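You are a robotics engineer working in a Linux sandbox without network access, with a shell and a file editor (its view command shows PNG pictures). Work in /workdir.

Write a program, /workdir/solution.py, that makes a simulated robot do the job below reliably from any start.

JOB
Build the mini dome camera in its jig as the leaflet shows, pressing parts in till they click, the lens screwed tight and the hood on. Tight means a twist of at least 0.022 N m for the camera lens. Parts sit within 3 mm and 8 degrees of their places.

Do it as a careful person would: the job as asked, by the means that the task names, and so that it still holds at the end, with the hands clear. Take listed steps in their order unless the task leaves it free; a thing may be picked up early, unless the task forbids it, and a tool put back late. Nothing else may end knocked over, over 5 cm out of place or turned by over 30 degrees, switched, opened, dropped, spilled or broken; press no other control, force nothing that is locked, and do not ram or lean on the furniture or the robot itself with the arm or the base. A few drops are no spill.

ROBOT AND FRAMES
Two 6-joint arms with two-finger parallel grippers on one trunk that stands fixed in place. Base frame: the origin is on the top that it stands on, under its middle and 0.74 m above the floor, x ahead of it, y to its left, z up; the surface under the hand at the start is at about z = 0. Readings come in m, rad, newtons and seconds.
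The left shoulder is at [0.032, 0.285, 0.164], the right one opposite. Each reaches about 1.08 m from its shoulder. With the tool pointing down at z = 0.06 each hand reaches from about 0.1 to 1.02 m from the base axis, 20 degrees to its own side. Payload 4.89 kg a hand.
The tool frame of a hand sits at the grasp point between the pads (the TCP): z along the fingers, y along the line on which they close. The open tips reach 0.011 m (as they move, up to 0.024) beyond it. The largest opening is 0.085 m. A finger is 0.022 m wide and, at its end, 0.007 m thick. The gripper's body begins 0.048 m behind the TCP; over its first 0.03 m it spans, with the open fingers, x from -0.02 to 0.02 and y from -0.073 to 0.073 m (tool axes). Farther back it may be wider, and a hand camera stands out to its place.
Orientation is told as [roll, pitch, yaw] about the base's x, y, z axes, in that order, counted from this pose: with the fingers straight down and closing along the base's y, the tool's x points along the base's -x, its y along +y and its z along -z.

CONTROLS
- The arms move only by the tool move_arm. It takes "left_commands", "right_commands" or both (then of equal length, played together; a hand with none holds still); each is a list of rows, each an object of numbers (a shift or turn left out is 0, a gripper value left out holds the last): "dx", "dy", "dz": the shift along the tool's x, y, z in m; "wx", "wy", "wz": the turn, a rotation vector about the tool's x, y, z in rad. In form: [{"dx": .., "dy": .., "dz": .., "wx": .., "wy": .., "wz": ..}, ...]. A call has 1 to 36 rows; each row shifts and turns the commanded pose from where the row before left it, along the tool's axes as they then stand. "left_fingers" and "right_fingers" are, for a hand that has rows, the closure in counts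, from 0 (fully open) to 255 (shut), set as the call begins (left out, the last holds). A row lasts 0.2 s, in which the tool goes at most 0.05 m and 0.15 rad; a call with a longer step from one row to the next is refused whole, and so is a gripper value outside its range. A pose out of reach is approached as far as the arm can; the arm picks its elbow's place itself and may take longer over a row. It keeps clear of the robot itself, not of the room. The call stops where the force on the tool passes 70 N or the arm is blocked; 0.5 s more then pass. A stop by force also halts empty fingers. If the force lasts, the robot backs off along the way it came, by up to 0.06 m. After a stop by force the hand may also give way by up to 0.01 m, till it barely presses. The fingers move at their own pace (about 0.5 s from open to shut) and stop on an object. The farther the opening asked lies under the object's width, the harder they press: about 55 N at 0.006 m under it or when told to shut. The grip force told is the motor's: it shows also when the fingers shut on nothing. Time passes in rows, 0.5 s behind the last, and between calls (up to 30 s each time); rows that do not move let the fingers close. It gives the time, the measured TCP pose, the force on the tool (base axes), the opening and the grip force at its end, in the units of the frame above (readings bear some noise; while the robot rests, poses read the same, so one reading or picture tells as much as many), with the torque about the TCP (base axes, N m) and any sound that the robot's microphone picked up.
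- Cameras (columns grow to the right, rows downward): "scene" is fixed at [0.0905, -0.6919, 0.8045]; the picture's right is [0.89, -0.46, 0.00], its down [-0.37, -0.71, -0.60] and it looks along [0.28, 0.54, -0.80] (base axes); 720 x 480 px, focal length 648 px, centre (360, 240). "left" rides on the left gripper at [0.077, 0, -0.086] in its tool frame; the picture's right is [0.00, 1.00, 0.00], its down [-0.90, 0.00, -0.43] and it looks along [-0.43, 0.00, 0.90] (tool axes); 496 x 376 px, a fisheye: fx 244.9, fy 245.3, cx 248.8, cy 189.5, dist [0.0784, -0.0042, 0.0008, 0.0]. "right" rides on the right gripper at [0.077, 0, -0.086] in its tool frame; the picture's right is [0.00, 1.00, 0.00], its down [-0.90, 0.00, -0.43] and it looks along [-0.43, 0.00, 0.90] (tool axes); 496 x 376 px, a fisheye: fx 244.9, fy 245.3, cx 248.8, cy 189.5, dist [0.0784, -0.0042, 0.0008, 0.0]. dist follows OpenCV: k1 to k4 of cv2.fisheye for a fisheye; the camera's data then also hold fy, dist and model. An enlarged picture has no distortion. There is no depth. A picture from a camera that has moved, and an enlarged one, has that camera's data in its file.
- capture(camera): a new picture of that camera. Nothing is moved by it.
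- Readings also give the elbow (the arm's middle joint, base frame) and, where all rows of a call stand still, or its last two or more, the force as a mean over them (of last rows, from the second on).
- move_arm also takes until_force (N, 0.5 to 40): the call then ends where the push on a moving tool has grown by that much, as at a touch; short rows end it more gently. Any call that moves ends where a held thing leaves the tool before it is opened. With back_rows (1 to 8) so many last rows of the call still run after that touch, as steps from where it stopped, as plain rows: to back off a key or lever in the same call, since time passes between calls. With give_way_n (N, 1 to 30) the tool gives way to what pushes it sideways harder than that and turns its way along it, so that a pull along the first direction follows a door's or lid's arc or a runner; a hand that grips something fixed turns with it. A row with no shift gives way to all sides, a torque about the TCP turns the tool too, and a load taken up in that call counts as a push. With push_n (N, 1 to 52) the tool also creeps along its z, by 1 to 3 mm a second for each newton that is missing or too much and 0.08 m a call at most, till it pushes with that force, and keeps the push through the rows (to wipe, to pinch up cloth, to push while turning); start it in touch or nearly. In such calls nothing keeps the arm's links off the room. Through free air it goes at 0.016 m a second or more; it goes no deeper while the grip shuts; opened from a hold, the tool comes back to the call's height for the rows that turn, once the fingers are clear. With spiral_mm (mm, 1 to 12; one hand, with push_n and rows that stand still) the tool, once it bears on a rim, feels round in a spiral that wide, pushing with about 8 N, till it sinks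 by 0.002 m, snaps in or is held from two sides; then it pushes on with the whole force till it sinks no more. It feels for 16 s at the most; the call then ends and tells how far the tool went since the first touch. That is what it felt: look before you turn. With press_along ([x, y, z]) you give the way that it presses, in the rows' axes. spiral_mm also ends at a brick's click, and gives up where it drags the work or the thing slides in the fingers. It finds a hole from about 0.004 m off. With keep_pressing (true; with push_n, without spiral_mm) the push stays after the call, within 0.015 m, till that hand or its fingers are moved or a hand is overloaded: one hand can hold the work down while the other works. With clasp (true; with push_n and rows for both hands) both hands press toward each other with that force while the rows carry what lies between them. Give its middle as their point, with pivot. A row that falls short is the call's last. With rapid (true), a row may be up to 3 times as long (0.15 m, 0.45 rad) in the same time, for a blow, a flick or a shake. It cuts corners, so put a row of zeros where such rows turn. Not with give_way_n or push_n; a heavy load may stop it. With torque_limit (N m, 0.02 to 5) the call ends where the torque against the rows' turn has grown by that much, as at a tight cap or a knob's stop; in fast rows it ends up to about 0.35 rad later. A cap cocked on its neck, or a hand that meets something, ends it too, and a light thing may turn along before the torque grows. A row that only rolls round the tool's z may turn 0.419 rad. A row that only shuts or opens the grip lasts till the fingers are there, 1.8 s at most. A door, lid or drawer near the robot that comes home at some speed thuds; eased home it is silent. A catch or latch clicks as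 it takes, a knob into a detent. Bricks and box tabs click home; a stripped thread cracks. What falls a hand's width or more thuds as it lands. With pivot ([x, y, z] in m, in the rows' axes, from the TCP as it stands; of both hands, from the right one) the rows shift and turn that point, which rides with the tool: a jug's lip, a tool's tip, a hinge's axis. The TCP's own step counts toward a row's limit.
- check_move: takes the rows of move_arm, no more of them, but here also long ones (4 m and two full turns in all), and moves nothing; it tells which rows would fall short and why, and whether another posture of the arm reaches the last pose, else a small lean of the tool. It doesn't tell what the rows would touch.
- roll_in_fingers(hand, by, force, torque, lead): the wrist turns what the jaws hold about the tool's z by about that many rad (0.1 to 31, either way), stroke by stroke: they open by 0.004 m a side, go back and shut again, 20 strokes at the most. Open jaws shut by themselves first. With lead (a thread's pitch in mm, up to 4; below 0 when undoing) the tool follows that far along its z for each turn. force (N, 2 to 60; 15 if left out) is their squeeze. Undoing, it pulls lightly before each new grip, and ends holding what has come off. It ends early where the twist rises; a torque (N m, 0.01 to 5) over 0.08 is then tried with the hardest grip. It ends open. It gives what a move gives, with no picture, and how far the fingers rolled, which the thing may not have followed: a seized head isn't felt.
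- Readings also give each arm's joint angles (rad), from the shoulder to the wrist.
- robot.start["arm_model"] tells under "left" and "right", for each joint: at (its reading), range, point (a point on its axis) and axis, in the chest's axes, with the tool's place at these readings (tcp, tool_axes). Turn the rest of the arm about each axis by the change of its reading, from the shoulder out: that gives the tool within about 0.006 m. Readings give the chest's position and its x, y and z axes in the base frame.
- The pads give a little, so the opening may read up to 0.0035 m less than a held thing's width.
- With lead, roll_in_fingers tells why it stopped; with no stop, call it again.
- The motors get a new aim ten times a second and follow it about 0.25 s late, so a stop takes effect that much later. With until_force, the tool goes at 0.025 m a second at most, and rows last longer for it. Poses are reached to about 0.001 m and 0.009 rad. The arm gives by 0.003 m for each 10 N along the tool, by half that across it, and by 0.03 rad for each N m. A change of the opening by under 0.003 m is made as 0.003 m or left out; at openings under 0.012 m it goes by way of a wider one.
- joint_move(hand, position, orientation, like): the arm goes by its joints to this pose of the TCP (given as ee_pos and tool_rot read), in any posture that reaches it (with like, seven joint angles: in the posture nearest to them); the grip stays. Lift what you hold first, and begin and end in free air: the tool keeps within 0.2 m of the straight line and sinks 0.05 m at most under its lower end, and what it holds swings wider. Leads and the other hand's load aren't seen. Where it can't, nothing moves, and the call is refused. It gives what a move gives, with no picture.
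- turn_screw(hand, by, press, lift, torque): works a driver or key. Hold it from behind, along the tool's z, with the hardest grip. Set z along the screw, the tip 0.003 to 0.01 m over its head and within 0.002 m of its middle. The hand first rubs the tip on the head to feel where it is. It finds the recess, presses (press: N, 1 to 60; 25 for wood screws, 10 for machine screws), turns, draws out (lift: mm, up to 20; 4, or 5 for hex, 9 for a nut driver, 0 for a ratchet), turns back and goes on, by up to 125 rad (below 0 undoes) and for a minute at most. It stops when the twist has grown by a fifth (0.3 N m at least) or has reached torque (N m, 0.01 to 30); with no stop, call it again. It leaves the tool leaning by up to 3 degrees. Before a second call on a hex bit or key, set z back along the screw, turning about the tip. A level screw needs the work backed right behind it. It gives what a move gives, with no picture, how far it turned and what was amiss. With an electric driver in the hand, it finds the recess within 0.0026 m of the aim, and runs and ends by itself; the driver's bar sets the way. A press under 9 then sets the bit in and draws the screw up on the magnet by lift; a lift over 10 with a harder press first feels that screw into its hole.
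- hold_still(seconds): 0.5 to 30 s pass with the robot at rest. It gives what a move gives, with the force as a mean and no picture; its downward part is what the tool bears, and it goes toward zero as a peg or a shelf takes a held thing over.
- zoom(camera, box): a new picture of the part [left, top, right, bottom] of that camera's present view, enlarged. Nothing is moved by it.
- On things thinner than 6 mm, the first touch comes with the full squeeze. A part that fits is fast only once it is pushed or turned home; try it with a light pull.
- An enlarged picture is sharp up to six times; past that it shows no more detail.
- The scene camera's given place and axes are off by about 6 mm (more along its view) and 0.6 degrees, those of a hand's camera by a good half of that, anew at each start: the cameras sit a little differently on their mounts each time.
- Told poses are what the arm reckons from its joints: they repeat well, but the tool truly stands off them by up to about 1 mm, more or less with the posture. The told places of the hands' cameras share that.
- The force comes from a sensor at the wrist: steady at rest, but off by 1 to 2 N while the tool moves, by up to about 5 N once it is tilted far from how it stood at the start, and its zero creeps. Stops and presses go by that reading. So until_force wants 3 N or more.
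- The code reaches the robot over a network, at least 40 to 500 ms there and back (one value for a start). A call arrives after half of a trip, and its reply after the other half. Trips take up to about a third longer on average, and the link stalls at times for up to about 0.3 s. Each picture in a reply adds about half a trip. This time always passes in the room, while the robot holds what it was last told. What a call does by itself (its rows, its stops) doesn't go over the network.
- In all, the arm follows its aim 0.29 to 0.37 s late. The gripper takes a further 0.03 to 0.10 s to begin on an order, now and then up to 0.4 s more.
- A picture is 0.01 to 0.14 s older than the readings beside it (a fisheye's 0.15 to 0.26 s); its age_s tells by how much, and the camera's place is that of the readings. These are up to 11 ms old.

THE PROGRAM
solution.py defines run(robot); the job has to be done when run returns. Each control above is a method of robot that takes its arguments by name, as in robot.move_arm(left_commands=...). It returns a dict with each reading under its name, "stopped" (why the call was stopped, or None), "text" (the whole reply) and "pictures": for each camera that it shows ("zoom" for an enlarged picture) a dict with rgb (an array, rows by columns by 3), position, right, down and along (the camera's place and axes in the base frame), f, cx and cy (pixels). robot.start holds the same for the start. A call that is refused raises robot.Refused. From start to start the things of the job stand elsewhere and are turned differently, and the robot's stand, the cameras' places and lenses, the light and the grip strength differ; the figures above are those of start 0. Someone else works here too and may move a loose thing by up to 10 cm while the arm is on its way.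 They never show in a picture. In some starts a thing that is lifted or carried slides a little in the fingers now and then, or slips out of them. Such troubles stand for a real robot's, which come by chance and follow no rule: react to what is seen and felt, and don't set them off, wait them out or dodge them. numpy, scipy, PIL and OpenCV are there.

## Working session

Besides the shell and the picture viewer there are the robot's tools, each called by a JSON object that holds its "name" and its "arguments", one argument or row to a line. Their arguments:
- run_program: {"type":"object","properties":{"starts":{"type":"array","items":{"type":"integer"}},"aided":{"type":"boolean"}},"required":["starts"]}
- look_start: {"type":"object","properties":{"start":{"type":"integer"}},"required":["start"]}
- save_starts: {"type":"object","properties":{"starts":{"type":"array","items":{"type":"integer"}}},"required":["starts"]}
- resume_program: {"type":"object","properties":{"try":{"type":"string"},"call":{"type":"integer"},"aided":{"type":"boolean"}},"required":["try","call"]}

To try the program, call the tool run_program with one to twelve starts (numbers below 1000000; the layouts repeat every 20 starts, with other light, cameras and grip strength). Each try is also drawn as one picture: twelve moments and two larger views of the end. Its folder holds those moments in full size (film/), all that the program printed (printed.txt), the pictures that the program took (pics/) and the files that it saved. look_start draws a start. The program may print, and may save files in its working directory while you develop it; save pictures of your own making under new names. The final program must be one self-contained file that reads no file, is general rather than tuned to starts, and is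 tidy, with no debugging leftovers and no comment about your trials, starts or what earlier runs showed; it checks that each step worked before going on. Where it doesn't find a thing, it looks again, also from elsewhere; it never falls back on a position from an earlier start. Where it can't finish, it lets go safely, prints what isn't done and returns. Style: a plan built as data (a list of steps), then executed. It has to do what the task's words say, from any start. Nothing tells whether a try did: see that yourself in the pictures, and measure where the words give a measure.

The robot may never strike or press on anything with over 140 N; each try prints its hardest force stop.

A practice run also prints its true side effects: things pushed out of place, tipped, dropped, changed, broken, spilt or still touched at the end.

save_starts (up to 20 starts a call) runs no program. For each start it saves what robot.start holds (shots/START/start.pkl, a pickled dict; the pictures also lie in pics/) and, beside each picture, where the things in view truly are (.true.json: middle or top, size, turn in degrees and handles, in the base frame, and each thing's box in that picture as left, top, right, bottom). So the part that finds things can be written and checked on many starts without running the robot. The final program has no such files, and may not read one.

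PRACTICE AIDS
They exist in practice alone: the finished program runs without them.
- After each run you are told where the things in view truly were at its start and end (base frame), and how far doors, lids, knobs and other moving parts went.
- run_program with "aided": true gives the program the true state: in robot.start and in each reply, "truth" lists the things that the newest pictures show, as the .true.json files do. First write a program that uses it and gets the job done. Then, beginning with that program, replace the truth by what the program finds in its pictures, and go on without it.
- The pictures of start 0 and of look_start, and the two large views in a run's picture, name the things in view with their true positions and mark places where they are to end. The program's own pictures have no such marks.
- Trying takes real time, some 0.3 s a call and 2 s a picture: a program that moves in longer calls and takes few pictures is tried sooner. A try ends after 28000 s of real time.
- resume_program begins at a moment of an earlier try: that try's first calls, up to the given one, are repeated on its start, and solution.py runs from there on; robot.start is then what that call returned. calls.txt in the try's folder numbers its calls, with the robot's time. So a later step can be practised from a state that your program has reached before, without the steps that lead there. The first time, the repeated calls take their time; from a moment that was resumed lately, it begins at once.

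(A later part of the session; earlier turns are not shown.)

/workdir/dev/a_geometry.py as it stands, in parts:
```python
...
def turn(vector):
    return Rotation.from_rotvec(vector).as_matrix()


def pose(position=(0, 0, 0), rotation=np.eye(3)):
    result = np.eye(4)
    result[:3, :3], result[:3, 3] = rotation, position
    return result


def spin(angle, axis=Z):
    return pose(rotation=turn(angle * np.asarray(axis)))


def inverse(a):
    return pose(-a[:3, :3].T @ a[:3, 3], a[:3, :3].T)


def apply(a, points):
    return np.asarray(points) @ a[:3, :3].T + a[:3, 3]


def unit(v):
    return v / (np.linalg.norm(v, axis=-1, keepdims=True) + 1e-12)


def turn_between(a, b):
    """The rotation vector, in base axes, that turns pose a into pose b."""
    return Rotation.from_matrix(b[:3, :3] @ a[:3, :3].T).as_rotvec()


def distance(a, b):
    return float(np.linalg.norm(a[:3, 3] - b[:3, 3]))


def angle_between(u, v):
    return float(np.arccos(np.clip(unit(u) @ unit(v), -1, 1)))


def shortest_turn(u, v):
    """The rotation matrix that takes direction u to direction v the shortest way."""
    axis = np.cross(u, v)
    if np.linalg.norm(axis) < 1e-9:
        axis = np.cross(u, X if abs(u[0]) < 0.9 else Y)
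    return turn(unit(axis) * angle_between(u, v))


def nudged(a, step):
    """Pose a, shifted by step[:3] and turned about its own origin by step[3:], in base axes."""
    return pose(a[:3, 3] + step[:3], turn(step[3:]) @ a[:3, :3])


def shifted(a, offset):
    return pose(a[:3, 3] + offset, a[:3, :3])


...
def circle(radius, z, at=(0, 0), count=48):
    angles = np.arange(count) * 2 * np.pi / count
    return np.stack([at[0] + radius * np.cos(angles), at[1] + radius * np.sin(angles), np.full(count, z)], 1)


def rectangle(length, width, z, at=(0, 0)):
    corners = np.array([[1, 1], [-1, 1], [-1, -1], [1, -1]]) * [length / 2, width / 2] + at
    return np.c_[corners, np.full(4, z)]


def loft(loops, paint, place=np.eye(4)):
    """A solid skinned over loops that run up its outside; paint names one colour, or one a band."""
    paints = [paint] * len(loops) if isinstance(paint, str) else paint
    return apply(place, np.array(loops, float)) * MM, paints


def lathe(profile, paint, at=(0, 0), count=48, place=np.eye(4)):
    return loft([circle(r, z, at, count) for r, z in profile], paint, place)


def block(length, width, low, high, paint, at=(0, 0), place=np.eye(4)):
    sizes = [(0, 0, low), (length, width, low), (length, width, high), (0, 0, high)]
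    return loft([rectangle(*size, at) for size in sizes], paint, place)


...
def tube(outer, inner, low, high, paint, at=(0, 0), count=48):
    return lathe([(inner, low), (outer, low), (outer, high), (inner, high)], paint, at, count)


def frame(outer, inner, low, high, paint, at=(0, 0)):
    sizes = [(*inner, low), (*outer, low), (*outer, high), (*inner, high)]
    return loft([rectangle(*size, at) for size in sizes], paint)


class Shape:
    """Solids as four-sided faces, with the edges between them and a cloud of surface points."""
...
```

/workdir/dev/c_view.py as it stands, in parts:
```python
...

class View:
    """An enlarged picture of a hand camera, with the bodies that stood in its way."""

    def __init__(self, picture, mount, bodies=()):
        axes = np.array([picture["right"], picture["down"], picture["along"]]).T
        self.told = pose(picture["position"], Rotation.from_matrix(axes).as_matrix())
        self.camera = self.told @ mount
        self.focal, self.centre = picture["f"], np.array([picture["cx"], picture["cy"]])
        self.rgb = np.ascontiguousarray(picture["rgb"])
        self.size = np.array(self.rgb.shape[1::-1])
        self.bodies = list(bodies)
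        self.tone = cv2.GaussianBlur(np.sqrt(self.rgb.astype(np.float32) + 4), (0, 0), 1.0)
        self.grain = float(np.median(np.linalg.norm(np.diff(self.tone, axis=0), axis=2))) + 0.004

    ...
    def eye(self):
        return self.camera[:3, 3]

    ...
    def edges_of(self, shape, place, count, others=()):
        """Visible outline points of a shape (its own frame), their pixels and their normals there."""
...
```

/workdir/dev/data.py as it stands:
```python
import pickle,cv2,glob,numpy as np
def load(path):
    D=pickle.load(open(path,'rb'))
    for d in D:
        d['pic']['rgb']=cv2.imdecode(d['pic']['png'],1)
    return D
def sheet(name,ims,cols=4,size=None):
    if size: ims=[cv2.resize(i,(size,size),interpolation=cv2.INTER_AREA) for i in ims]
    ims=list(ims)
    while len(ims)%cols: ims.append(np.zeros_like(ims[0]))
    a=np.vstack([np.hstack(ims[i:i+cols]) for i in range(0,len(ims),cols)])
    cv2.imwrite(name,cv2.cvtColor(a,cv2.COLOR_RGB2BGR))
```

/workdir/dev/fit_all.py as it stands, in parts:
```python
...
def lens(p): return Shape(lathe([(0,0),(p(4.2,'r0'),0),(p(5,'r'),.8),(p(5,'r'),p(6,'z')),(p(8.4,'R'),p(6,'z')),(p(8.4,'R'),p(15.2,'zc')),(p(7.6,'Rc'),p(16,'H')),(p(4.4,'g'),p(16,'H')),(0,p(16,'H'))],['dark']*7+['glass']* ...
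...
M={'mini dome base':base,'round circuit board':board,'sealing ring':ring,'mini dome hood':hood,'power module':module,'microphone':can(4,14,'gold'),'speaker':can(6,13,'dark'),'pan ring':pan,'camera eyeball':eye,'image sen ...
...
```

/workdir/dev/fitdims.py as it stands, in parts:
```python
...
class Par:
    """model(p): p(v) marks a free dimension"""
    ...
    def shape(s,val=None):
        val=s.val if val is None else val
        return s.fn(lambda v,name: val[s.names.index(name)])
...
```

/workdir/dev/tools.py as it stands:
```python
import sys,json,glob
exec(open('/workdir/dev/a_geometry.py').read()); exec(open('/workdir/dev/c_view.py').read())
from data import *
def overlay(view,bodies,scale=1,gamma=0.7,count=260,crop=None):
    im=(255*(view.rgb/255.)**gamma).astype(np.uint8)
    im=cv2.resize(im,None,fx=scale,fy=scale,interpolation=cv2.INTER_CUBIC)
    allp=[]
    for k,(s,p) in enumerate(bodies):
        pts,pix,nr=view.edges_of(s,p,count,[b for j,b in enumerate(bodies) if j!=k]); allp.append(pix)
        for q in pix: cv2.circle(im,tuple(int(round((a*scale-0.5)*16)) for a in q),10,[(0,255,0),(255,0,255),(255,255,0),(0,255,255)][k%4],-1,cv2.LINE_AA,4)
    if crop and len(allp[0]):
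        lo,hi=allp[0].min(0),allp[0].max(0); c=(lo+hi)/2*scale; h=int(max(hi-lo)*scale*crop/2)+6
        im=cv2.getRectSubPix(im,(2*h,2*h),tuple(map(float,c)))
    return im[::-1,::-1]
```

View /workdir/start0/pics/000_scene.png

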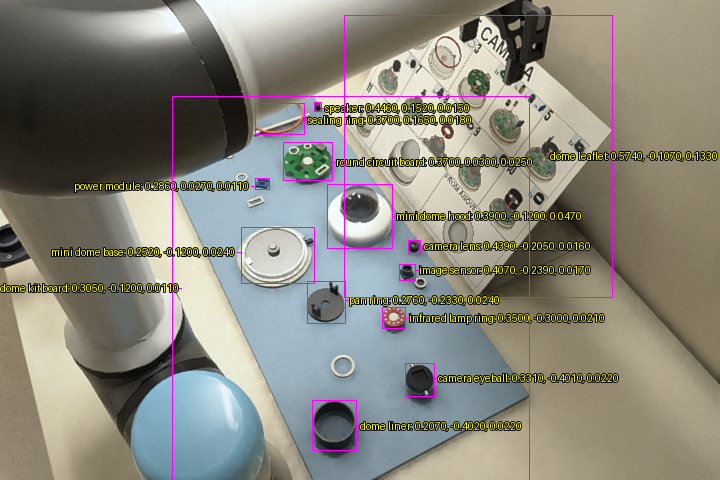

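```bash
cd /workdir; python3 - <<'E'
import pickle,numpy as np
s=pickle.load(open('shots/0/start.pkl','rb'))
print([k for k in s]); 
import pprint; pprint.pprint(s['arm_model'],width=200,compact=True)
for i in (3,12):
    t=pickle.load(open(f'shots/{i}/start.pkl','rb')); print(t['arm_model']['right']['joints'][0], t['chest position'], t['chest axes'])
F=pickle.load(open('dev/fit9.pkl','rb'))
for n,v in F['vals'].items(): print(n,{k:round(float(x),2) for k,x in v.items()})
E
cat dev/fitdims.py
```

```text
['stopped', 'text', 'clock', 'left_ee_pos', 'left_tool_rot', 'left_contact_force', 'left_ft_torque', 'left_grip_width', 'left_gripper_force', 'left_joint angles', 'left_elbow', 'right_ee_pos', 'right_tool_rot', 'right_contact_force', 'right_ft_torque', 'right_grip_width', 'right_gripper_force', 'right_joint angles', 'right_elbow', 'chest position', 'chest axes', 'pictures', 'arm_model']
{'left': {'at': [0.20159, 0.04294, 0.0, 1.6797, 1.72334, 1.57115, 0.20089],
          'axis': [[0.0, 0.0, -1.0], [0.2002, 0.9798, 0.0], [0.0, 0.0, 0.0], [0.2002, 0.9798, 0.0], [-0.2002, -0.9798, 0.0], [0.9798, -0.2002, 0.0007], [-0.0007, -0.0002, 1.0]],
          'point': [[0.06, 0.42, 0.0], [0.0324, 0.2848, 0.0], [0.0324, 0.2848, 0.0], [0.0764, 0.4095, 0.4246], [0.4561, 0.3319, 0.3654], [0.4307, 0.2075, 0.3654], [0.5287, 0.1875, 0.2654]],
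          'range': [[-2.96706, 2.96706], [-1.65806, 1.95477], [0.0, 0.0], [0.03491, 2.86234], [-1.15192, 4.76475], [-2.96706, 2.96706], [-3.05433, 3.05433]],
          'slides': [False, False, False, False, False, False, False],
          'tcp': [0.5288, 0.1875, 0.1234],
          'tool_axes': [[-1.0, 0.0006, -0.0007], [0.0006, 1.0, 0.0002], [0.0007, 0.0002, -1.0]]},
 'right': {'at': [0.19792, 0.03002, 0.0, 1.58371, 1.61373, 1.57027, 0.19792],
           'axis': [[0.0, 0.0, 1.0], [-0.1966, 0.9805, 0.0], [0.0, 0.0, 0.0], [-0.1966, 0.9805, 0.0], [0.1966, -0.9805, 0.0], [-0.9805, -0.1966, 0.0], [-0.0001, 0.0006, -1.0]],
           'point': [[0.06, -0.42, 0.0], [0.0329, -0.2847, 0.0], [0.0329, -0.2847, 0.0], [0.0711, -0.4106, 0.4248], [0.4551, -0.3336, 0.408], [0.4302, -0.2091, 0.408], [0.5282, -0.1894, 0.308]],
           'range': [[-2.96706, 2.96706], [-1.65806, 1.95477], [0.0, 0.0], [0.03491, 2.86234], [-1.15192, 4.76475], [-2.96706, 2.96706], [-3.05433, 3.05433]],
           'slides': [False, False, False, False, False, False, False],
           'tcp': [0.5282, -0.1893, 0.166],
           'tool_axes': [[-1.0, 0.0, 0.0001], [0.0, 1.0, 0.0006], [-0.0001, 0.0006, -1.0]]}}
from tools import *
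class Par:
    """model(p): p(v) marks a free dimension"""
    def __init__(s,fn):
        s.fn=fn; s.init=[]; s.names=[]
        def p(v,name):
            if name not in s.names: s.names.append(name); s.init.append(v)
            return s.init[s.names.index(name)]
        fn(p); s.val=np.array(s.init,float); s.init=np.array(s.init,float)
    def shape(s,val=None):
        val=s.val if val is None else val
        return s.fn(lambda v,name: val[s.names.index(name)])
def bundle(par,groups,mounts,reaches,posespread,freemount=False,dimspread=1.0,count=200):
    """groups: list of dict(place,views=[(view,mountkey)])"""
    keys=sorted(mounts)
    for reach in reaches:
        sh=par.shape(); nd=len(par.val); nm=6*len(keys) if freemount else 0
        n=nd+nm+6*len(groups); J=[];R=[];W=[]
        dE=[(par.shape(par.val+1e-3*e).edges-sh.edges)/1e-3 for e in np.eye(nd)]
        mid=sh.edges.mean(1)
        for gi,g in enumerate(groups):
            for v,k in g['views']:
                v.camera=v.told@mounts[k]
                pts,pix,nr=v.edges_of(sh,g['place'],count,g.get('others',()))
                if len(pts)<5: continue
                d=sh.edges[:,1]-sh.edges[:,0]; t=np.clip(((pts[:,None]-sh.edges[:,0])*d).sum(2)/(d*d).sum(1),0,1)
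                e=np.linalg.norm(sh.edges[:,0]+t[...,None]*d-pts[:,None],axis=2).argmin(1); t=t[np.arange(len(e)),e][:,None]
                f,c=v.nearest_edges(pix,nr,reach); j=np.zeros((len(pts),n))
                pr=lambda P,pl,cam: ((v.project(apply(pl,P),cam)-pix)*nr).sum(1)
                for i in range(nd): j[:,i]=pr(pts+1e-3*(dE[i][e,0]*(1-t)+dE[i][e,1]*t),g['place'],v.camera)/1e-3
                for i in range(6):
                    st=np.eye(6)[i]*1e-6
                    j[:,nd+nm+6*gi+i]=pr(pts,nudged(g['place'],st),v.camera)/1e-6
                    if freemount: j[:,nd+6*keys.index(k)+i]=pr(pts,g['place'],v.told@nudged(mounts[k],st))/1e-6
                J.append(j);R.append(-f);W.append(c)
        J=np.vstack(J);R=np.concatenate(R);W=np.concatenate(W)
        sp=np.r_[np.full(nd,dimspread),np.tile([.004]*3+[.008]*3,nm//6),np.tile(posespread,len(groups))]
        cur=np.r_[par.val-par.init,np.zeros(n-nd)]
        st=np.zeros(n)
        for _ in range(5):
            w=0.1*W/(1+((R+J@st)/(0.3*reach))**2)
            st=-np.linalg.solve(J.T@(w[:,None]*J)+np.diag(sp**-2.),J.T@(w*R)+cur/sp**2)
        par.val=par.val+st[:nd]
        if freemount:
            for i,k in enumerate(keys): mounts[k]=nudged(mounts[k],st[nd+6*i:nd+6*i+6])
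        for gi,g in enumerate(groups): g['place']=nudged(g['place'],st[nd+nm+6*gi:nd+nm+6*gi+6])
    print('support',np.mean(W*np.exp(-((R+J@st)/1.5)**2)).round(3),' '.join(f'{a}={b:.2f}' for a,b in zip(par.names,par.val)))Traceback (most recent call last):
  File "<stdin>", line 6, in <module>
KeyError: 'joints'
```

```bash
cd /workdir; python3 - <<'E'
import json,numpy as np
short={'sealing ring':'ring','round circuit board':'pcb','microphone':'mic','speaker':'spk','power module':'mod','pan ring':'pan','camera eyeball':'eye','image sensor':'sen','camera lens':'lens','dome liner':'lin','mini dome hood':'hood','dome leaflet':'leaf'}
for i in range(20):
    T={}
    for c in ['scene','right','left']:
        for t in json.load(open(f'shots/{i}/pics/000_{c}.true.json'))['things']: T[t['name']]=t
    b=np.array(T['dome kit board']['centre'])
    print(i,(b[:2]*1000).astype(int),' '.join(f"{s}({(T[n]['centre'][0]-b[0])*1000:.0f},{(T[n]['centre'][1]-b[1])*1000:.0f})" for n,s in short.items() if n in T))
E
```

```text
0 [ 305 -120] ring(65,285) pcb(65,150) mic(-73,334) spk(141,272) mod(-19,147) pan(-29,-113) eye(26,-281) sen(102,-119) lens(134,-85) lin(-98,-282) hood(85,0) leaf(269,13)
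1 [305 -20] ring(65,285) pcb(102,115) mic(-10,197) spk(-10,-156) mod(158,259) pan(129,-235) eye(-41,-267) sen(72,-122) lens(133,-79) lin(121,-324) hood(85,0) leaf(265,0)
2 [355 -70] ring(65,282) pcb(54,199) mic(-59,261) spk(165,288) mod(32,374) pan(89,-347) eye(-21,-183) sen(127,-74) lens(83,-90) lin(-33,-318) hood(85,0) leaf(265,-3)
3 [ 305 -120] ring(65,283) pcb(83,201) mic(-43,131) spk(-55,225) mod(-52,97) pan(-30,-126) eye(97,-297) sen(139,-77) lens(97,-129) lin(-12,-304) hood(85,0) leaf(265,0)
4 [355 -70] ring(65,285) pcb(65,150) mic(-80,127) spk(-35,286) mod(-6,74) pan(-43,-94) eye(-26,-183) sen(93,-193) lens(76,-100) lin(-33,-316) hood(100,28) leaf(270,-19)
5 [355 -70] ring(65,285) pcb(65,150) mic(-42,313) spk(-64,146) mod(165,329) pan(-50,-125) eye(129,-244) sen(135,-188) lens(138,73) lin(-29,-280) hood(91,-21) leaf(274,30)
6 [ 355 -170] ring(65,283) pcb(46,209) mic(29,373) spk(-82,221) mod(-78,301) pan(-50,-125) eye(-9,-236) sen(101,-75) lens(136,-137) lin(57,-337) hood(101,52) leaf(265,0)
7 [305 -20] ring(65,282) pcb(57,210) mic(-55,274) spk(-73,150) mod(-89,193) pan(-50,-125) eye(-29,-285) sen(49,-139) lens(89,-136) lin(92,-254) hood(93,-29) leaf(271,-5)
8 [355 -20] ring(65,282) pcb(60,210) mic(-83,330) spk(-24,77) mod(-71,145) pan(147,-301) eye(-95,-270) sen(96,-179) lens(31,-87) lin(61,-323) hood(68,53) leaf(273,4)
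9 [355 -20] ring(65,285) pcb(65,150) mic(-32,136) spk(-52,343) mod(138,250) pan(-10,-111) eye(96,-332) sen(45,-110) lens(86,-103) lin(114,-247) hood(85,0) leaf(268,-66)
10 [ 305 -120] ring(65,285) pcb(65,150) mic(84,367) spk(-70,207) mod(-5,267) pan(-92,108) eye(-2,-344) sen(141,-153) lens(90,-108) lin(-88,-240) hood(85,0) leaf(269,47)
11 [ 305 -120] ring(65,285) pcb(113,108) mic(148,303) spk(1,99) mod(141,250) pan(38,-370) eye(-82,-205) sen(60,-112) lens(142,-100) lin(-38,-122) hood(85,0) leaf(270,-11)
12 [ 305 -170] ring(65,285) pcb(65,150) mic(-27,-70) spk(-63,168) mod(-53,-152) pan(-63,-321) eye(94,-386) sen(120,-202) lens(127,-135) lin(20,-310) hood(85,0) leaf(270,48)
13 [305 -20] ring(65,285) pcb(65,150) mic(-28,-87) spk(-92,86) mod(-31,161) pan(-81,-181) eye(-22,-306) sen(41,-143) lens(139,-150) lin(99,-341) hood(75,-29) leaf(267,-26)
14 [305 -20] ring(65,284) pcb(48,217) mic(-44,149) spk(137,317) mod(-24,250) pan(139,-271) eye(-30,-169) sen(128,-79) lens(144,-192) lin(15,-307) hood(85,0) leaf(269,4)
15 [305 -20] ring(65,285) pcb(101,202) mic(142,304) spk(-94,308) mod(-60,212) pan(-8,-111) eye(-19,-270) sen(134,-175) lens(82,-97) lin(92,-279) hood(85,0) leaf(265,0)
16 [355  30] ring(65,282) pcb(74,203) mic(-46,266) spk(-44,322) mod(18,367) pan(5,-366) eye(171,-291) sen(121,-95) lens(128,-127) lin(-50,-125) hood(85,0) leaf(265,0)
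17 [355 -70] ring(65,285) pcb(65,150) mic(-30,291) spk(-28,87) mod(-32,-171) pan(-126,-267) eye(-4,-254) sen(101,-123) lens(136,-191) lin(46,-353) hood(85,0) leaf(265,0)
18 [ 305 -120] ring(65,285) pcb(36,200) mic(-18,314) spk(-56,145) mod(-87,173) pan(-94,-284) eye(-14,-147) sen(146,-85) lens(28,68) lin(21,-291) hood(91,-8) leaf(272,32)
19 [355 -70] ring(65,285) pcb(65,150) mic(-27,288) spk(-3,355) mod(140,263) pan(-128,-267) eye(-13,-290) sen(119,-197) lens(84,-121) lin(82,-281) hood(85,0) leaf(265,0)
```

```bash
cd /workdir; python3 - <<'E'
import pickle,numpy as np
F=pickle.load(open('dev/fit9.pkl','rb'))
import sys; sys.path.insert(0,'dev')
import os; os.chdir('dev')
from fit_all import *
for n,f in M.items():
    P=Par(f); print(n,' '.join(f'{a}={b:.2f}' for a,b in zip(P.names,F['vals'][n])))
D=load('../runs/006_start2/data.pkl')
print([(d['tag'][:6],d['hand'][0]) for d in D])
sheet('../pics/a.png',[d['pic']['rgb'][::-1,::-1] for d in D if d['tag']=='survey'],4,400)
E
```

```text
mini dome base jo=55.89 ji=50.46 jz=6.19 fr=49.91 fz=9.81 ro=45.76 rz1=16.14 ro2=45.02 rz=18.07 ri=43.19 ri2=41.96 floor=14.32 pr=8.99 pz1=25.08 pr2=7.98 pz=26.10 ur=6.02 uz=30.14 ur2=4.93 tl=7.27 tw=11.69 tz=17.73 tx=-39.95 gr=3.77 gl=63.55 gz=4.98
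round circuit board R=41.53 t=1.85 nx=-35.16 ny=6.79 h=9.43 my=-33.94 mil=18.82 miw=6.64 mol=22.95 mow=10.94 mz=6.91 mcl=20.45 mcw=7.66 mzc=6.07 cz=2.76 sy=32.89 si=6.40 so=8.49 sz=5.85 sc=6.41 szc=5.70 ux=23.28 uy=23.25 ui=4.42 uo=6.48 uz=5.89 uc=4.51 uzc=5.64 kl=12.00 kw=15.81 kz=13.87 kx=33.07
sealing ring o=49.84 i=46.40 h=2.88
mini dome hood br=29.50 bz=47.50 R=49.76 z1=24.00 r2=47.89 r3=45.22 r4=30.72 z4=40.02 r5=29.67
power module l=17.99 w=5.84 c=1.63 cz=0.20 z=6.33 L=19.67 W=5.71 H=17.13 cl=10.19 cw=0.67 c0=8.12 c1=15.10
microphone rb=3.11 r=3.83 zb=0.86 zt=13.63 rt=3.28 h=13.91
speaker rb=4.99 r=5.90 zb=0.32 zt=11.64 rt=5.33 h=13.29
pan ring t=5.95 R=27.08 h=6.26 w=13.86 g=6.71 th=2.96 z=22.21 y=21.45 c=1.51 zc=29.31 H=30.86
camera eyeball R=18.93 zc=19.89 H=28.82 f=8.02 s=8.98 d=21.84 tr=3.06 tc=22.73 tr2=2.39 tl=23.37 tz=19.84
image sensor s=17.00 t=5.49 o=7.49 i=5.84 H=16.89
camera lens r0=4.44 r=5.28 z=6.08 R=8.51 zc=15.20 Rc=8.53 H=15.53 g=4.52
infrared lamp ring o=15.99 i=7.94 h=4.00
dome liner o=26.80 i=24.79 h=26.81
[('raw', 'l'), ('survey', 'l'), ('survey', 'l'), ('survey', 'l'), ('survey', 'l'), ('raw', 'r'), ('survey', 'r'), ('survey', 'r'), ('survey', 'r'), ('survey', 'r'), ('mini d', 'l'), ('mini d', 'l'), ('mini d', 'l'), ('dome l', 'l'), ('dome l', 'l'), ('round ', 'l'), ('round ', 'l'), ('microp', 'l'), ('microp', 'l'), ('sealin', 'l'), ('sealin', 'l'), ('speake', 'l'), ('speake', 'l'), ('power ', 'l'), ('power ', 'l'), ('mini d', 'r'), ('mini d', 'r'), ('mini d', 'r'), ('pan ri', 'r'), ('pan ri', 'r'), ('camera', 'r'), ('camera', 'r'), ('infrar', 'r'), ('infrar', 'r'), ('camera', 'r'), ('camera', 'r'), ('image ', 'r'), ('image ', 'r'), ('mini d', 'r'), ('mini d', 'r')]
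```

View /workdir/pics/a.png

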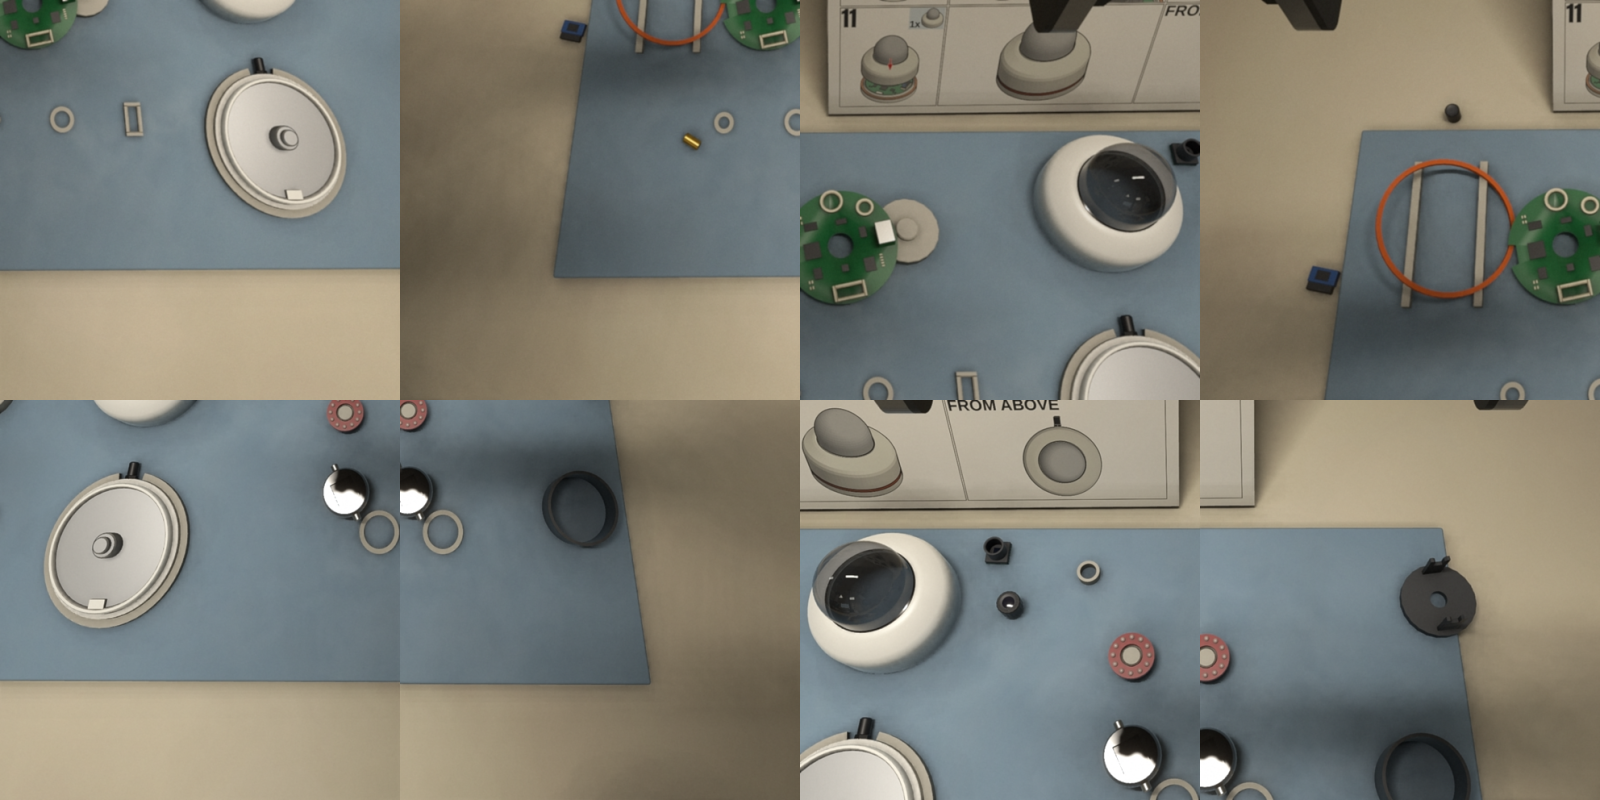

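```bash
cd /workdir/dev; cat > b_kit.py <<'E'


# ---------------------------------------------------------------- the kit (mm; each part stands on z = 0 as it is fitted)

def can(radius, height, paint):
    profile = [(0, 0), (radius - 0.7, 0), (radius, 0.7), (radius, height - 0.5), (radius - 0.5, height), (0, height)]
    return lathe(profile, paint, count=24)


def draw_base():
    dish = [(0, 0), (49.9, 0), (49.9, 9.9), (45.8, 9.9), (45.8, 16.5), (45, 18), (43.2, 18), (42, 14.3), (0, 14.3)]
    post = [(0, 14), (9, 14), (9, 25.1), (8, 26.1), (6, 26.1), (6, 30.1), (4.9, 31), (0, 31)]
    return Shape(tube(55.9, 50.5, 0, 6.1, "cream"), lathe(dish, "white"), lathe(post, "metal", count=24),
                 block(7.3, 11.7, 14, 17.7, "white", (-40, 0)),
                 rod(3.8, 45, 63.6, "dark", place=pose(5 * Z, turn(np.pi / 2 * Y))))


def draw_circuit_board():
    angles = np.radians(np.r_[np.linspace(-168.5, 168.5, 46), 176, -176])
    round_about = np.c_[np.cos(angles), np.sin(angles)]
    rim = np.vstack([41.5 * round_about[:-2], [(-35.2, 6.8), (-35.2, -6.8)]])
    hole = 9.4 * round_about
    plate = [np.c_[loop, np.full(48, z)] for loop, z in ((hole, 0), (rim, 0), (rim, 1.9), (hole, 1.9))]
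    slot = [(18.8, 6.6, 1.9), (23, 11, 1.9), (23, 11, 6.9), (20.4, 7.7, 6.9), (18.8, 6.6, 6.1)]
    chips = [(-21, 0, 12, 12), (-19, 18, 10, 6), (4, 17, 8, 4), (18, 6, 5, 8), (18, -18, 8, 10), (0, -17, 5, 5),
             (-20, -17, 6, 8)]
    return Shape(loft(plate, "green"), loft([rectangle(*size, (0, -34)) for size in slot], "cream"),
                 tube(8.5, 6.4, 1.9, 5.9, "cream", (0, 32.9), 24), tube(6.5, 4.4, 1.9, 5.9, "cream", (23.3, 23.3), 24),
                 block(12, 15.8, 1.9, 13.9, "metal", (33.1, 0)),
                 *(block(length, width, 1.9, 2.8, "dark", (x, y)) for x, y, length, width in chips))


def draw_power_module():
    return Shape(block(18, 5.8, 0, 6.3, "dark"), block(19.8, 5.8, 6.3, 17.1, "blue"), block(10.2, 6.4, 8.1, 15.1, "dark"))


def draw_pan_ring():
    solids = [tube(27.1, 6.3, 0, 6, "dark", count=24)]
    for y in (-21.5, 21.5):
        solids.append(block(13.9, 3, 6, 22.2, "dark", (0, y)))
        for side in (-1, 1):
            levels = [(0, 22.2, 5.15), (3.6, 22.2, 5.15), (3.6, 29.3, 5.15), (2.1, 30.9, 5.9), (0, 30.9, 5.9)]
            solids.append(loft([rectangle(size, 3 * (size > 0), z, (side * x, y)) for size, z, x in levels], "dark"))
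    return Shape(*solids)


def draw_eyeball():
    ball = [circle(18.9 * np.cos(a), 19.9 + 18.9 * np.sin(a)) for a in np.linspace(-1.134, 0.491, 9)]
    square = 9 * circle(1, 0) / np.abs(circle(1, 0)).max(1, keepdims=True)
    loops = [circle(0, 0), circle(8, 0), *ball, square + 28.8 * Z, square + 21.8 * Z, circle(0, 21.8)]
    return Shape(loft(loops, "dark"), *(rod(3, 17, 23.3, "metal", count=16, place=pose(19.85 * Z, turn(angle * X)))
                                        for angle in (-np.pi / 2, np.pi / 2)))


def draw_lamp():
    diodes = [rod(1.7, 4, 5.5, "metal", at[:2], 8) for at in circle(12.3, 0, count=12)]
    return Shape(tube(16, 7.95, 0, 4, "red"), *diodes)


def draw_lens():
    profile = [(0, 0), (4.4, 0), (5.3, 0.8), (5.3, 6.1), (8.5, 6.1), (8.5, 15.6), (4.5, 15.6), (0, 15.6)]
    return Shape(lathe(profile, ["dark"] * 6 + ["glass"] * 2, count=24))


def draw_hood():
    bubble = [(29.5 * np.cos(a), 47.5 + 29.5 * np.sin(a)) for a in np.linspace(-0.25, np.pi / 2, 8)]
    shell = [(46.5, 0), (49.8, 0), (49.8, 24), (47.9, 28), (45.2, 31), (30.7, 40)]
    return Shape(lathe([*shell, *bubble, (0, 40), (28, 38), (46.5, 24)], ["white"] * 6 + ["glass"] * 9 + ["white"] * 2))


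def draw_kit_board():
    return Shape(block(300, 720, -8, 0, "board", (60, 0)),
                 rod(22, 0, 10, "cream", (125, 150)), rod(8.8, 10, 16, "cream", (125, 150)),
                 rod(11.5, 0, 10, "cream", (105, -180)),
                 *(block(104, 5, 0, 8, "cream", (125, 285 + y)) for y in (-23.5, 23.5)))
E
cat > d_arms.py <<'E'


# ---------------------------------------------------------------- the arms

def tool_down(position, yaw=0.0):
    return pose(position, turn(yaw * Z) @ np.diag([-1.0, 1.0, -1.0]))


def tip_length(opening):
    """How far the fingertips reach beyond the tool's origin at an opening."""
    return MM * np.interp(opening / MM, [0, 8, 18, 35, 52, 68, 85], [24, 24.4, 24.2, 23.3, 20.6, 16.8, 11.1])


def hand_boxes(opening):
    """The gripper as boxes (low corner, high corner) in the tool's frame."""
    side, tip = opening / 2 / MM, tip_length(opening) / MM
    finger = [((-11, side, tip - 6), (11, side + 7, tip)), ((-11, side, tip - 42), (11, side + 13, tip - 6)),
              ((-14, side + 2, tip - 62), (14, side + 31, tip - 40))]
    mirrored = [((low[0], -high[1], low[2]), (high[0], -low[1], high[2])) for low, high in finger]
    knuckles = 63 + 0.28 * side
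    body = [((-20, -knuckles, -95), (20, knuckles, -46)), ((-38, -42, -260), (38, 42, -85)),
            ((-55, -30, -122), (-30, 30, -83)), ((38, -20, -135), (100, 20, -80))]
    return MM * np.array(finger + mirrored + body)


class Arm:
    """One arm: its kinematics, its readings and its straight moves."""

    def __init__(self, robot, readings, side):
        self.robot, self.readings, self.side = robot, readings, side
        model, real = readings["arm_model"][side], [0, 1, 3, 4, 5, 6]
        chest = pose(readings["chest position"], np.transpose(readings["chest axes"]))
        self.zero, self.limits = np.array(model["at"])[real], np.array(model["range"])[real]
        self.points = apply(chest, model["point"])[real]
        self.axes = unit(np.array(model["axis"])[real]) @ chest[:3, :3].T
        self.rest = chest @ pose(model["tcp"], Rotation.from_matrix(np.transpose(model["tool_axes"])).as_matrix())
        self.mount = np.eye(4)

    def reading(self, name):
        return np.array(self.readings[f"{self.side}_{name}"])

    @property
    def tool(self):
        lean = Rotation.from_euler("xyz", self.reading("tool_rot")).as_matrix()
        return pose(self.reading("ee_pos"), lean @ tool_down((0, 0, 0))[:3, :3])

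    @property
    def opening(self):
        return float(self.reading("grip_width"))

    def forward(self, joints):
        """The tool's pose, and each joint's axis and a point on it."""
        chain, axes, points = np.eye(4), [], []
        for axis, point, rotation in zip(self.axes, self.points, turn((joints - self.zero)[:, None] * self.axes)):
            axes.append(chain[:3, :3] @ axis)
            points.append(apply(chain, point))
            chain = chain @ pose(point - rotation @ point, rotation)
        return chain @ self.rest, np.array(axes), np.array(points)

    def solve(self, goal, margin=0.12):
        """The joint angles that put the tool at the goal, or None where they would be near a limit."""
        wrist = apply(goal, -0.24 * Z) - self.points[0]
        if np.hypot(*wrist[:2]) < 0.225:
            return None
        joints = self.zero.copy()
        for weight in [0] * 3 + [1] * 14:
            tool, axes, points = self.forward(joints)
            swing = Rotation.from_matrix(shortest_turn(tool[:3, 2], goal[:3, 2])).as_rotvec()
            miss = np.r_[goal[:3, 3] - tool[:3, 3], weight * swing]
            if weight and np.linalg.norm(miss) < 1e-3:
                roll = turn_between(tool, goal) @ axes[5]
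                joints[5] = (joints[5] + roll + np.pi) % (2 * np.pi) - np.pi
                return joints if (np.abs(joints - self.limits.mean(1)) < np.ptp(self.limits, axis=1) / 2 - margin).all() else None
            slopes = np.vstack([np.cross(axes, tool[:3, 3] - points).T, axes.T])
            step = np.linalg.solve(slopes.T @ slopes + 1e-5 * np.eye(6), slopes.T @ miss)
            joints += step / max(1.0, np.abs(step).max() / 0.6)
        return None

    def rows(self, goals, stride=0.045):
        """Rows that lead straight from goal to goal, rolling the way round that the wrist allows."""
        rows, here, wrist = [], self.tool, self.reading("joint angles")[-1]
        sense = np.sign(self.axes[5] @ self.rest[:3, 2])
        for goal in goals:
            swing = Rotation.from_matrix(shortest_turn(here[:3, 2], goal[:3, 2])).as_rotvec()
            roll = turn_between(pose(rotation=turn(swing) @ here[:3, :3]), goal) @ goal[:3, 2]
            joints = self.solve(goal, margin=0)
            if joints is not None:
                roll += 2 * np.pi * round((sense * (joints[5] - wrist) - roll) / (2 * np.pi))
                wrist = joints[5]
            count = int(np.ceil(max(distance(here, goal) / stride, np.hypot(np.linalg.norm(swing), roll) / 0.14, 1e-6)))
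            way = [nudged(here, share * np.r_[goal[:3, 3] - here[:3, 3], swing]) @ spin(share * roll)
                   for share in np.linspace(0, 1, count + 1)]
            for before, after in zip(way, way[1:]):
                step = inverse(before) @ after
                values = np.r_[step[:3, 3], turn_between(np.eye(4), step)]
                rows.append(dict(zip(("dx", "dy", "dz", "wx", "wy", "wz"), values.tolist())))
            here = goal
        return rows

    def call(self, control, **arguments):
        reply = getattr(self.robot, control)(**arguments)
        self.readings.update(reply)
        return reply

    def play(self, rows, opening=None, **options):
        if opening is not None:
            options[f"{self.side}_fingers"] = int(np.clip(round(255 * (1 - opening / 0.085)), 0, 255))
        for first in range(0, len(rows), 36):
            reply = self.call("move_arm", **{f"{self.side}_commands": rows[first:first + 36]}, **options)
            if reply["stopped"]:
                break
        return reply

    def move(self, *goals, stride=0.045, **options):
        """Goes through the goals; tells whether the tool got to the last."""
        reply = self.play(self.rows(goals, stride), **options)
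        return (not reply["stopped"] and distance(self.tool, goals[-1]) < 8 * MM
                and np.linalg.norm(turn_between(self.tool, goals[-1])) < 0.05)

    def settle(self, goal, within=0.45 * MM):
        """Works off what the joints lag behind."""
        for _ in range(4):
            if distance(self.tool, goal) > within or np.linalg.norm(turn_between(self.tool, goal)) > 0.008:
                self.move(goal)

    def set_opening(self, opening):
        return self.play([STILL], opening)


STILL = {"dz": 0.0}
E
cat > tools.py <<'E'
import sys,json,glob,pickle,time
for _f in sorted(glob.glob('/workdir/dev/[a-z]_*.py')):
    exec(compile(open(_f).read(),_f,'exec'))
from data import *
def overlay(view,bodies,scale=1,gamma=0.7,count=260,crop=None):
    im=(255*(view.rgb/255.)**gamma).astype(np.uint8)
    im=cv2.resize(im,None,fx=scale,fy=scale,interpolation=cv2.INTER_CUBIC)
    allp=[]
    for k,(s,p) in enumerate(bodies):
        pts,pix,nr=view.edges_of(s,p,count,[b for j,b in enumerate(bodies) if j!=k]); allp.append(pix)
        for q in pix: cv2.circle(im,tuple(int(round((a*scale-0.5)*16)) for a in q),10,[(0,255,0),(255,0,255),(255,255,0),(0,255,255)][k%4],-1,cv2.LINE_AA,4)
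    if crop and len(allp[0]):
        lo,hi=allp[0].min(0),allp[0].max(0); c=(lo+hi)/2*scale; h=int(max(hi-lo)*scale*crop/2)+6
        im=cv2.getRectSubPix(im,(2*h,2*h),tuple(map(float,c)))
    return im[::-1,::-1]
E
export OMP_NUM_THREADS=1 OPENBLAS_NUM_THREADS=1; python3 - <<'E'
from tools import *
s=pickle.load(open('../shots/12/start.pkl','rb'))
for side in('left','right'):
    a=Arm(None,s,side); t=time.time()
    print(a.solve(a.tool),a.reading('joint angles'),time.time()-t)
D=load('../runs/007_start9/data.pkl'); s=pickle.load(open('../shots/9/start.pkl','rb'))
bad=0
for d in D:
    r=dict(s); r.update(d['read']); a=Arm(None,r,d['hand']); q=a.solve(a.tool,0)
    e=None if q is None else np.abs(q-a.reading('joint angles')[[0,1,3,4,5,6]]).max()
    if e is None or e>0.01: print(d['tag'],e,a.reading('ee_pos'),a.reading('tool_rot'))
for f in(draw_base,draw_circuit_board,draw_power_module,draw_pan_ring,draw_eyeball,draw_lamp,draw_lens,draw_hood,draw_kit_board): print(f.__name__,len(f().quads),end=' ')
print(D[0]['pic'].keys(), D[0]['read'].keys())
E
```

```text
[0.53479021 0.17032071 1.53328049 1.70360136 1.57131999 0.53446021] [0.536 0.171 0.    1.532 1.703 1.571 0.536] 0.0015611648559570312
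[-1.18750388 -0.19976583  1.98766208  1.79228396  1.57040287 -1.18704927] [-1.187 -0.199  0.     1.986  1.791  1.571 -1.187] 0.0011208057403564453
draw_base 828 draw_circuit_board 500 draw_power_module 36 draw_pan_ring 184 draw_eyeball 720 draw_lamp 480 draw_lens 168 draw_hood 768 draw_kit_board 252 dict_keys(['position', 'right', 'down', 'along', 'f', 'cx', 'cy', 'age_s', 'png', 'rgb']) dict_keys(['stopped', 'clock', 'left_ee_pos', 'left_tool_rot', 'left_contact_force', 'left_mean force', 'left_ft_torque', 'left_grip_width', 'left_gripper_force', 'left_joint angles', 'left_elbow', 'right_ee_pos', 'right_tool_rot', 'right_contact_force', 'right_mean force', 'right_ft_torque', 'right_grip_width', 'right_gripper_force', 'right_joint angles', 'right_elbow', "left joints allow a turn about the tool's z of", 'chest position', 'chest axes'])
```

```bash
cd /workdir/dev; python3 - <<'E'
s=open('d_arms.py').read()
s=s.replace('''        self.mount = np.eye(4)

''','''        self.lens = readings["pictures"][side]
        self.camera_on_tool = inverse(self.tool) @ camera_pose(self.lens)
        self.mount = np.eye(4)

''')
s=s.replace('''self.play(self.rows(goals, stride), **options)''','''self.play(self.rows(goals, stride) + [STILL] * 2, **options)''')
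s=s.replace('''        return self.play([STILL], opening)
''','''        return self.play([STILL], opening)

    def look(self, point, radius):
        """An enlarged picture of what lies within the radius of a point."""
        ray = apply(inverse(self.tool @ self.camera_on_tool @ self.mount), point)
        off_axis = angle_between(ray, Z)
        bent = off_axis * (1 + sum(k * off_axis ** (2 * n + 2) for n, k in enumerate(self.lens["dist"])))
        middle = np.array([self.lens["cx"], self.lens["cy"]]) + self.lens["f"] * bent * unit(ray[:2])
        size = np.array(self.lens["rgb"].shape[1::-1])
        half = int(np.clip(self.lens["f"] * radius / np.linalg.norm(ray), 42, size[1] / 2 - 1))
        middle = np.clip(middle, half, size - half).astype(int)
        picture = self.robot.zoom(camera=self.side, box=np.r_[middle - half, middle + half].tolist())["pictures"]["zoom"]
        fingers = Shape(*(block(*(high - low)[:2], low[2], high[2], "dark", (low + high)[:2] / 2)
                          for low, high in hand_boxes(self.opening)[:6] / MM))
        return View(picture, self.mount, [(fingers, self.tool)])
''')
s=s.replace('''

STILL = {"dz": 0.0}
''','')
s=s.replace('''# ---------------------------------------------------------------- the arms
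''','''# ---------------------------------------------------------------- the arms

STILL = {"dz": 0.0}

''')
open('d_arms.py','w').write(s)
s=open('c_view.py').read()
s=s.replace('''class View:''','''def camera_pose(picture):
    axes = np.transpose([picture["right"], picture["down"], picture["along"]])
    return pose(picture["position"], Rotation.from_matrix(axes).as_matrix())


class View:''')
s=s.replace('''        axes = np.array([picture["right"], picture["down"], picture["along"]]).T
        self.told = pose(picture["position"], Rotation.from_matrix(axes).as_matrix())
''','''        self.told = camera_pose(picture)
''')
open('c_view.py','w').write(s)
E
cat > build.py <<'E'
import sys,glob
src=''.join(open(f).read() for f in sorted(glob.glob('/workdir/dev/[a-z]_*.py')))
for t in sys.argv[1:]: src+='\n\n'+open('/workdir/dev/'+t).read()
open('/workdir/solution.py','w').write(src); compile(src,'s','exec'); print(len(src.splitlines()),'lines')
E
cat > tail_collect.py <<'E'
import pickle
def run(robot):
    rd=dict(robot.start); arms={s:Arm(robot,rd,s) for s in('left','right')}; D=[]; T={}
    zoom=robot.zoom; last={}
    class R:
        def __getattr__(s,n): return getattr(robot,n)
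        def zoom(s,**k):
            r=zoom(**k); last['p']=r['pictures']['zoom']; last['t']=r.get('truth',[]); return r
    for a in arms.values(): a.robot=R()
    def shot(a,tag,p,r):
        a.look(np.array(p),r); q=dict(last['p']); q['png']=cv2.imencode('.png',q.pop('rgb'))[1]
        for t in last['t']: T[t['name']]=t
        D.append(dict(tag=tag,hand=a.side,pic=q,tool=a.tool,opening=a.opening,truth=dict(T)))
    park=lambda a: a.move(tool_down([0.55,0.5 if a.side=='left' else -0.5,0.40]))
    def go(a,*g):
        if not a.move(*g): print('fail',a.side,g[-1][:3,3].round(3),a.tool[:3,3].round(3),rd['text'][:160]); return False
        return True
    for a in arms.values(): a.move(shifted(a.tool,max(0,0.36-a.tool[2,3])*Z)); park(a)
    for side,ys in(('left',(0.36,0.15)),('right',(-0.48,-0.27,-0.06))):
        a=arms[side]
        for y in ys:
            go(a,tool_down([0.42,y,0.36]))
            for x in(0.25,0.45): shot(a,'survey',[x,y,0],0.135)
        park(a)
    c=np.array(T['mini dome base']['centre'])-[0.007,0,0]
    for a in arms.values():
        g=tool_down([c[0],c[1],0.30]); go(a,g); shot(a,'calib',c,0.1)
        mid=-np.sign(a.axes[5]@a.rest[:3,2])*a.solve(g)[5]*-1
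        for dy in(-2.0,0,2.0):
            go(a,tool_down([c[0],c[1],0.125],mid+dy)); shot(a,'calib',c,0.075)
        todo=[]
        for n,t in list(T.items()):
            if n in('mini dome base','dome kit board','dome leaflet') or t['centre'][1]>c[1]+0.45 or t.get('done'): continue
            p=np.array(t['centre']); g=tool_down([p[0],p[1],0.125])
            pref='left' if p[1]>c[1] else 'right'
            if arms[pref].solve(g,0) is None: pref='right' if pref=='left' else 'left'
            if pref==a.side: todo.append((p[1],n,p,max(t['size'])/2))
        for _,n,p,r in sorted(todo):
            for dy in(-0.45,0.45):
                if go(a,tool_down([p[0],p[1],0.125],dy)): shot(a,n,p,r+0.025)
        a.move(shifted(a.tool,0.15*Z)); park(a)
    pickle.dump(D,open('data.pkl','wb')); print(len(D),rd['clock'])
E
python3 build.py tail_collect.py
```

```text
579 lines
```

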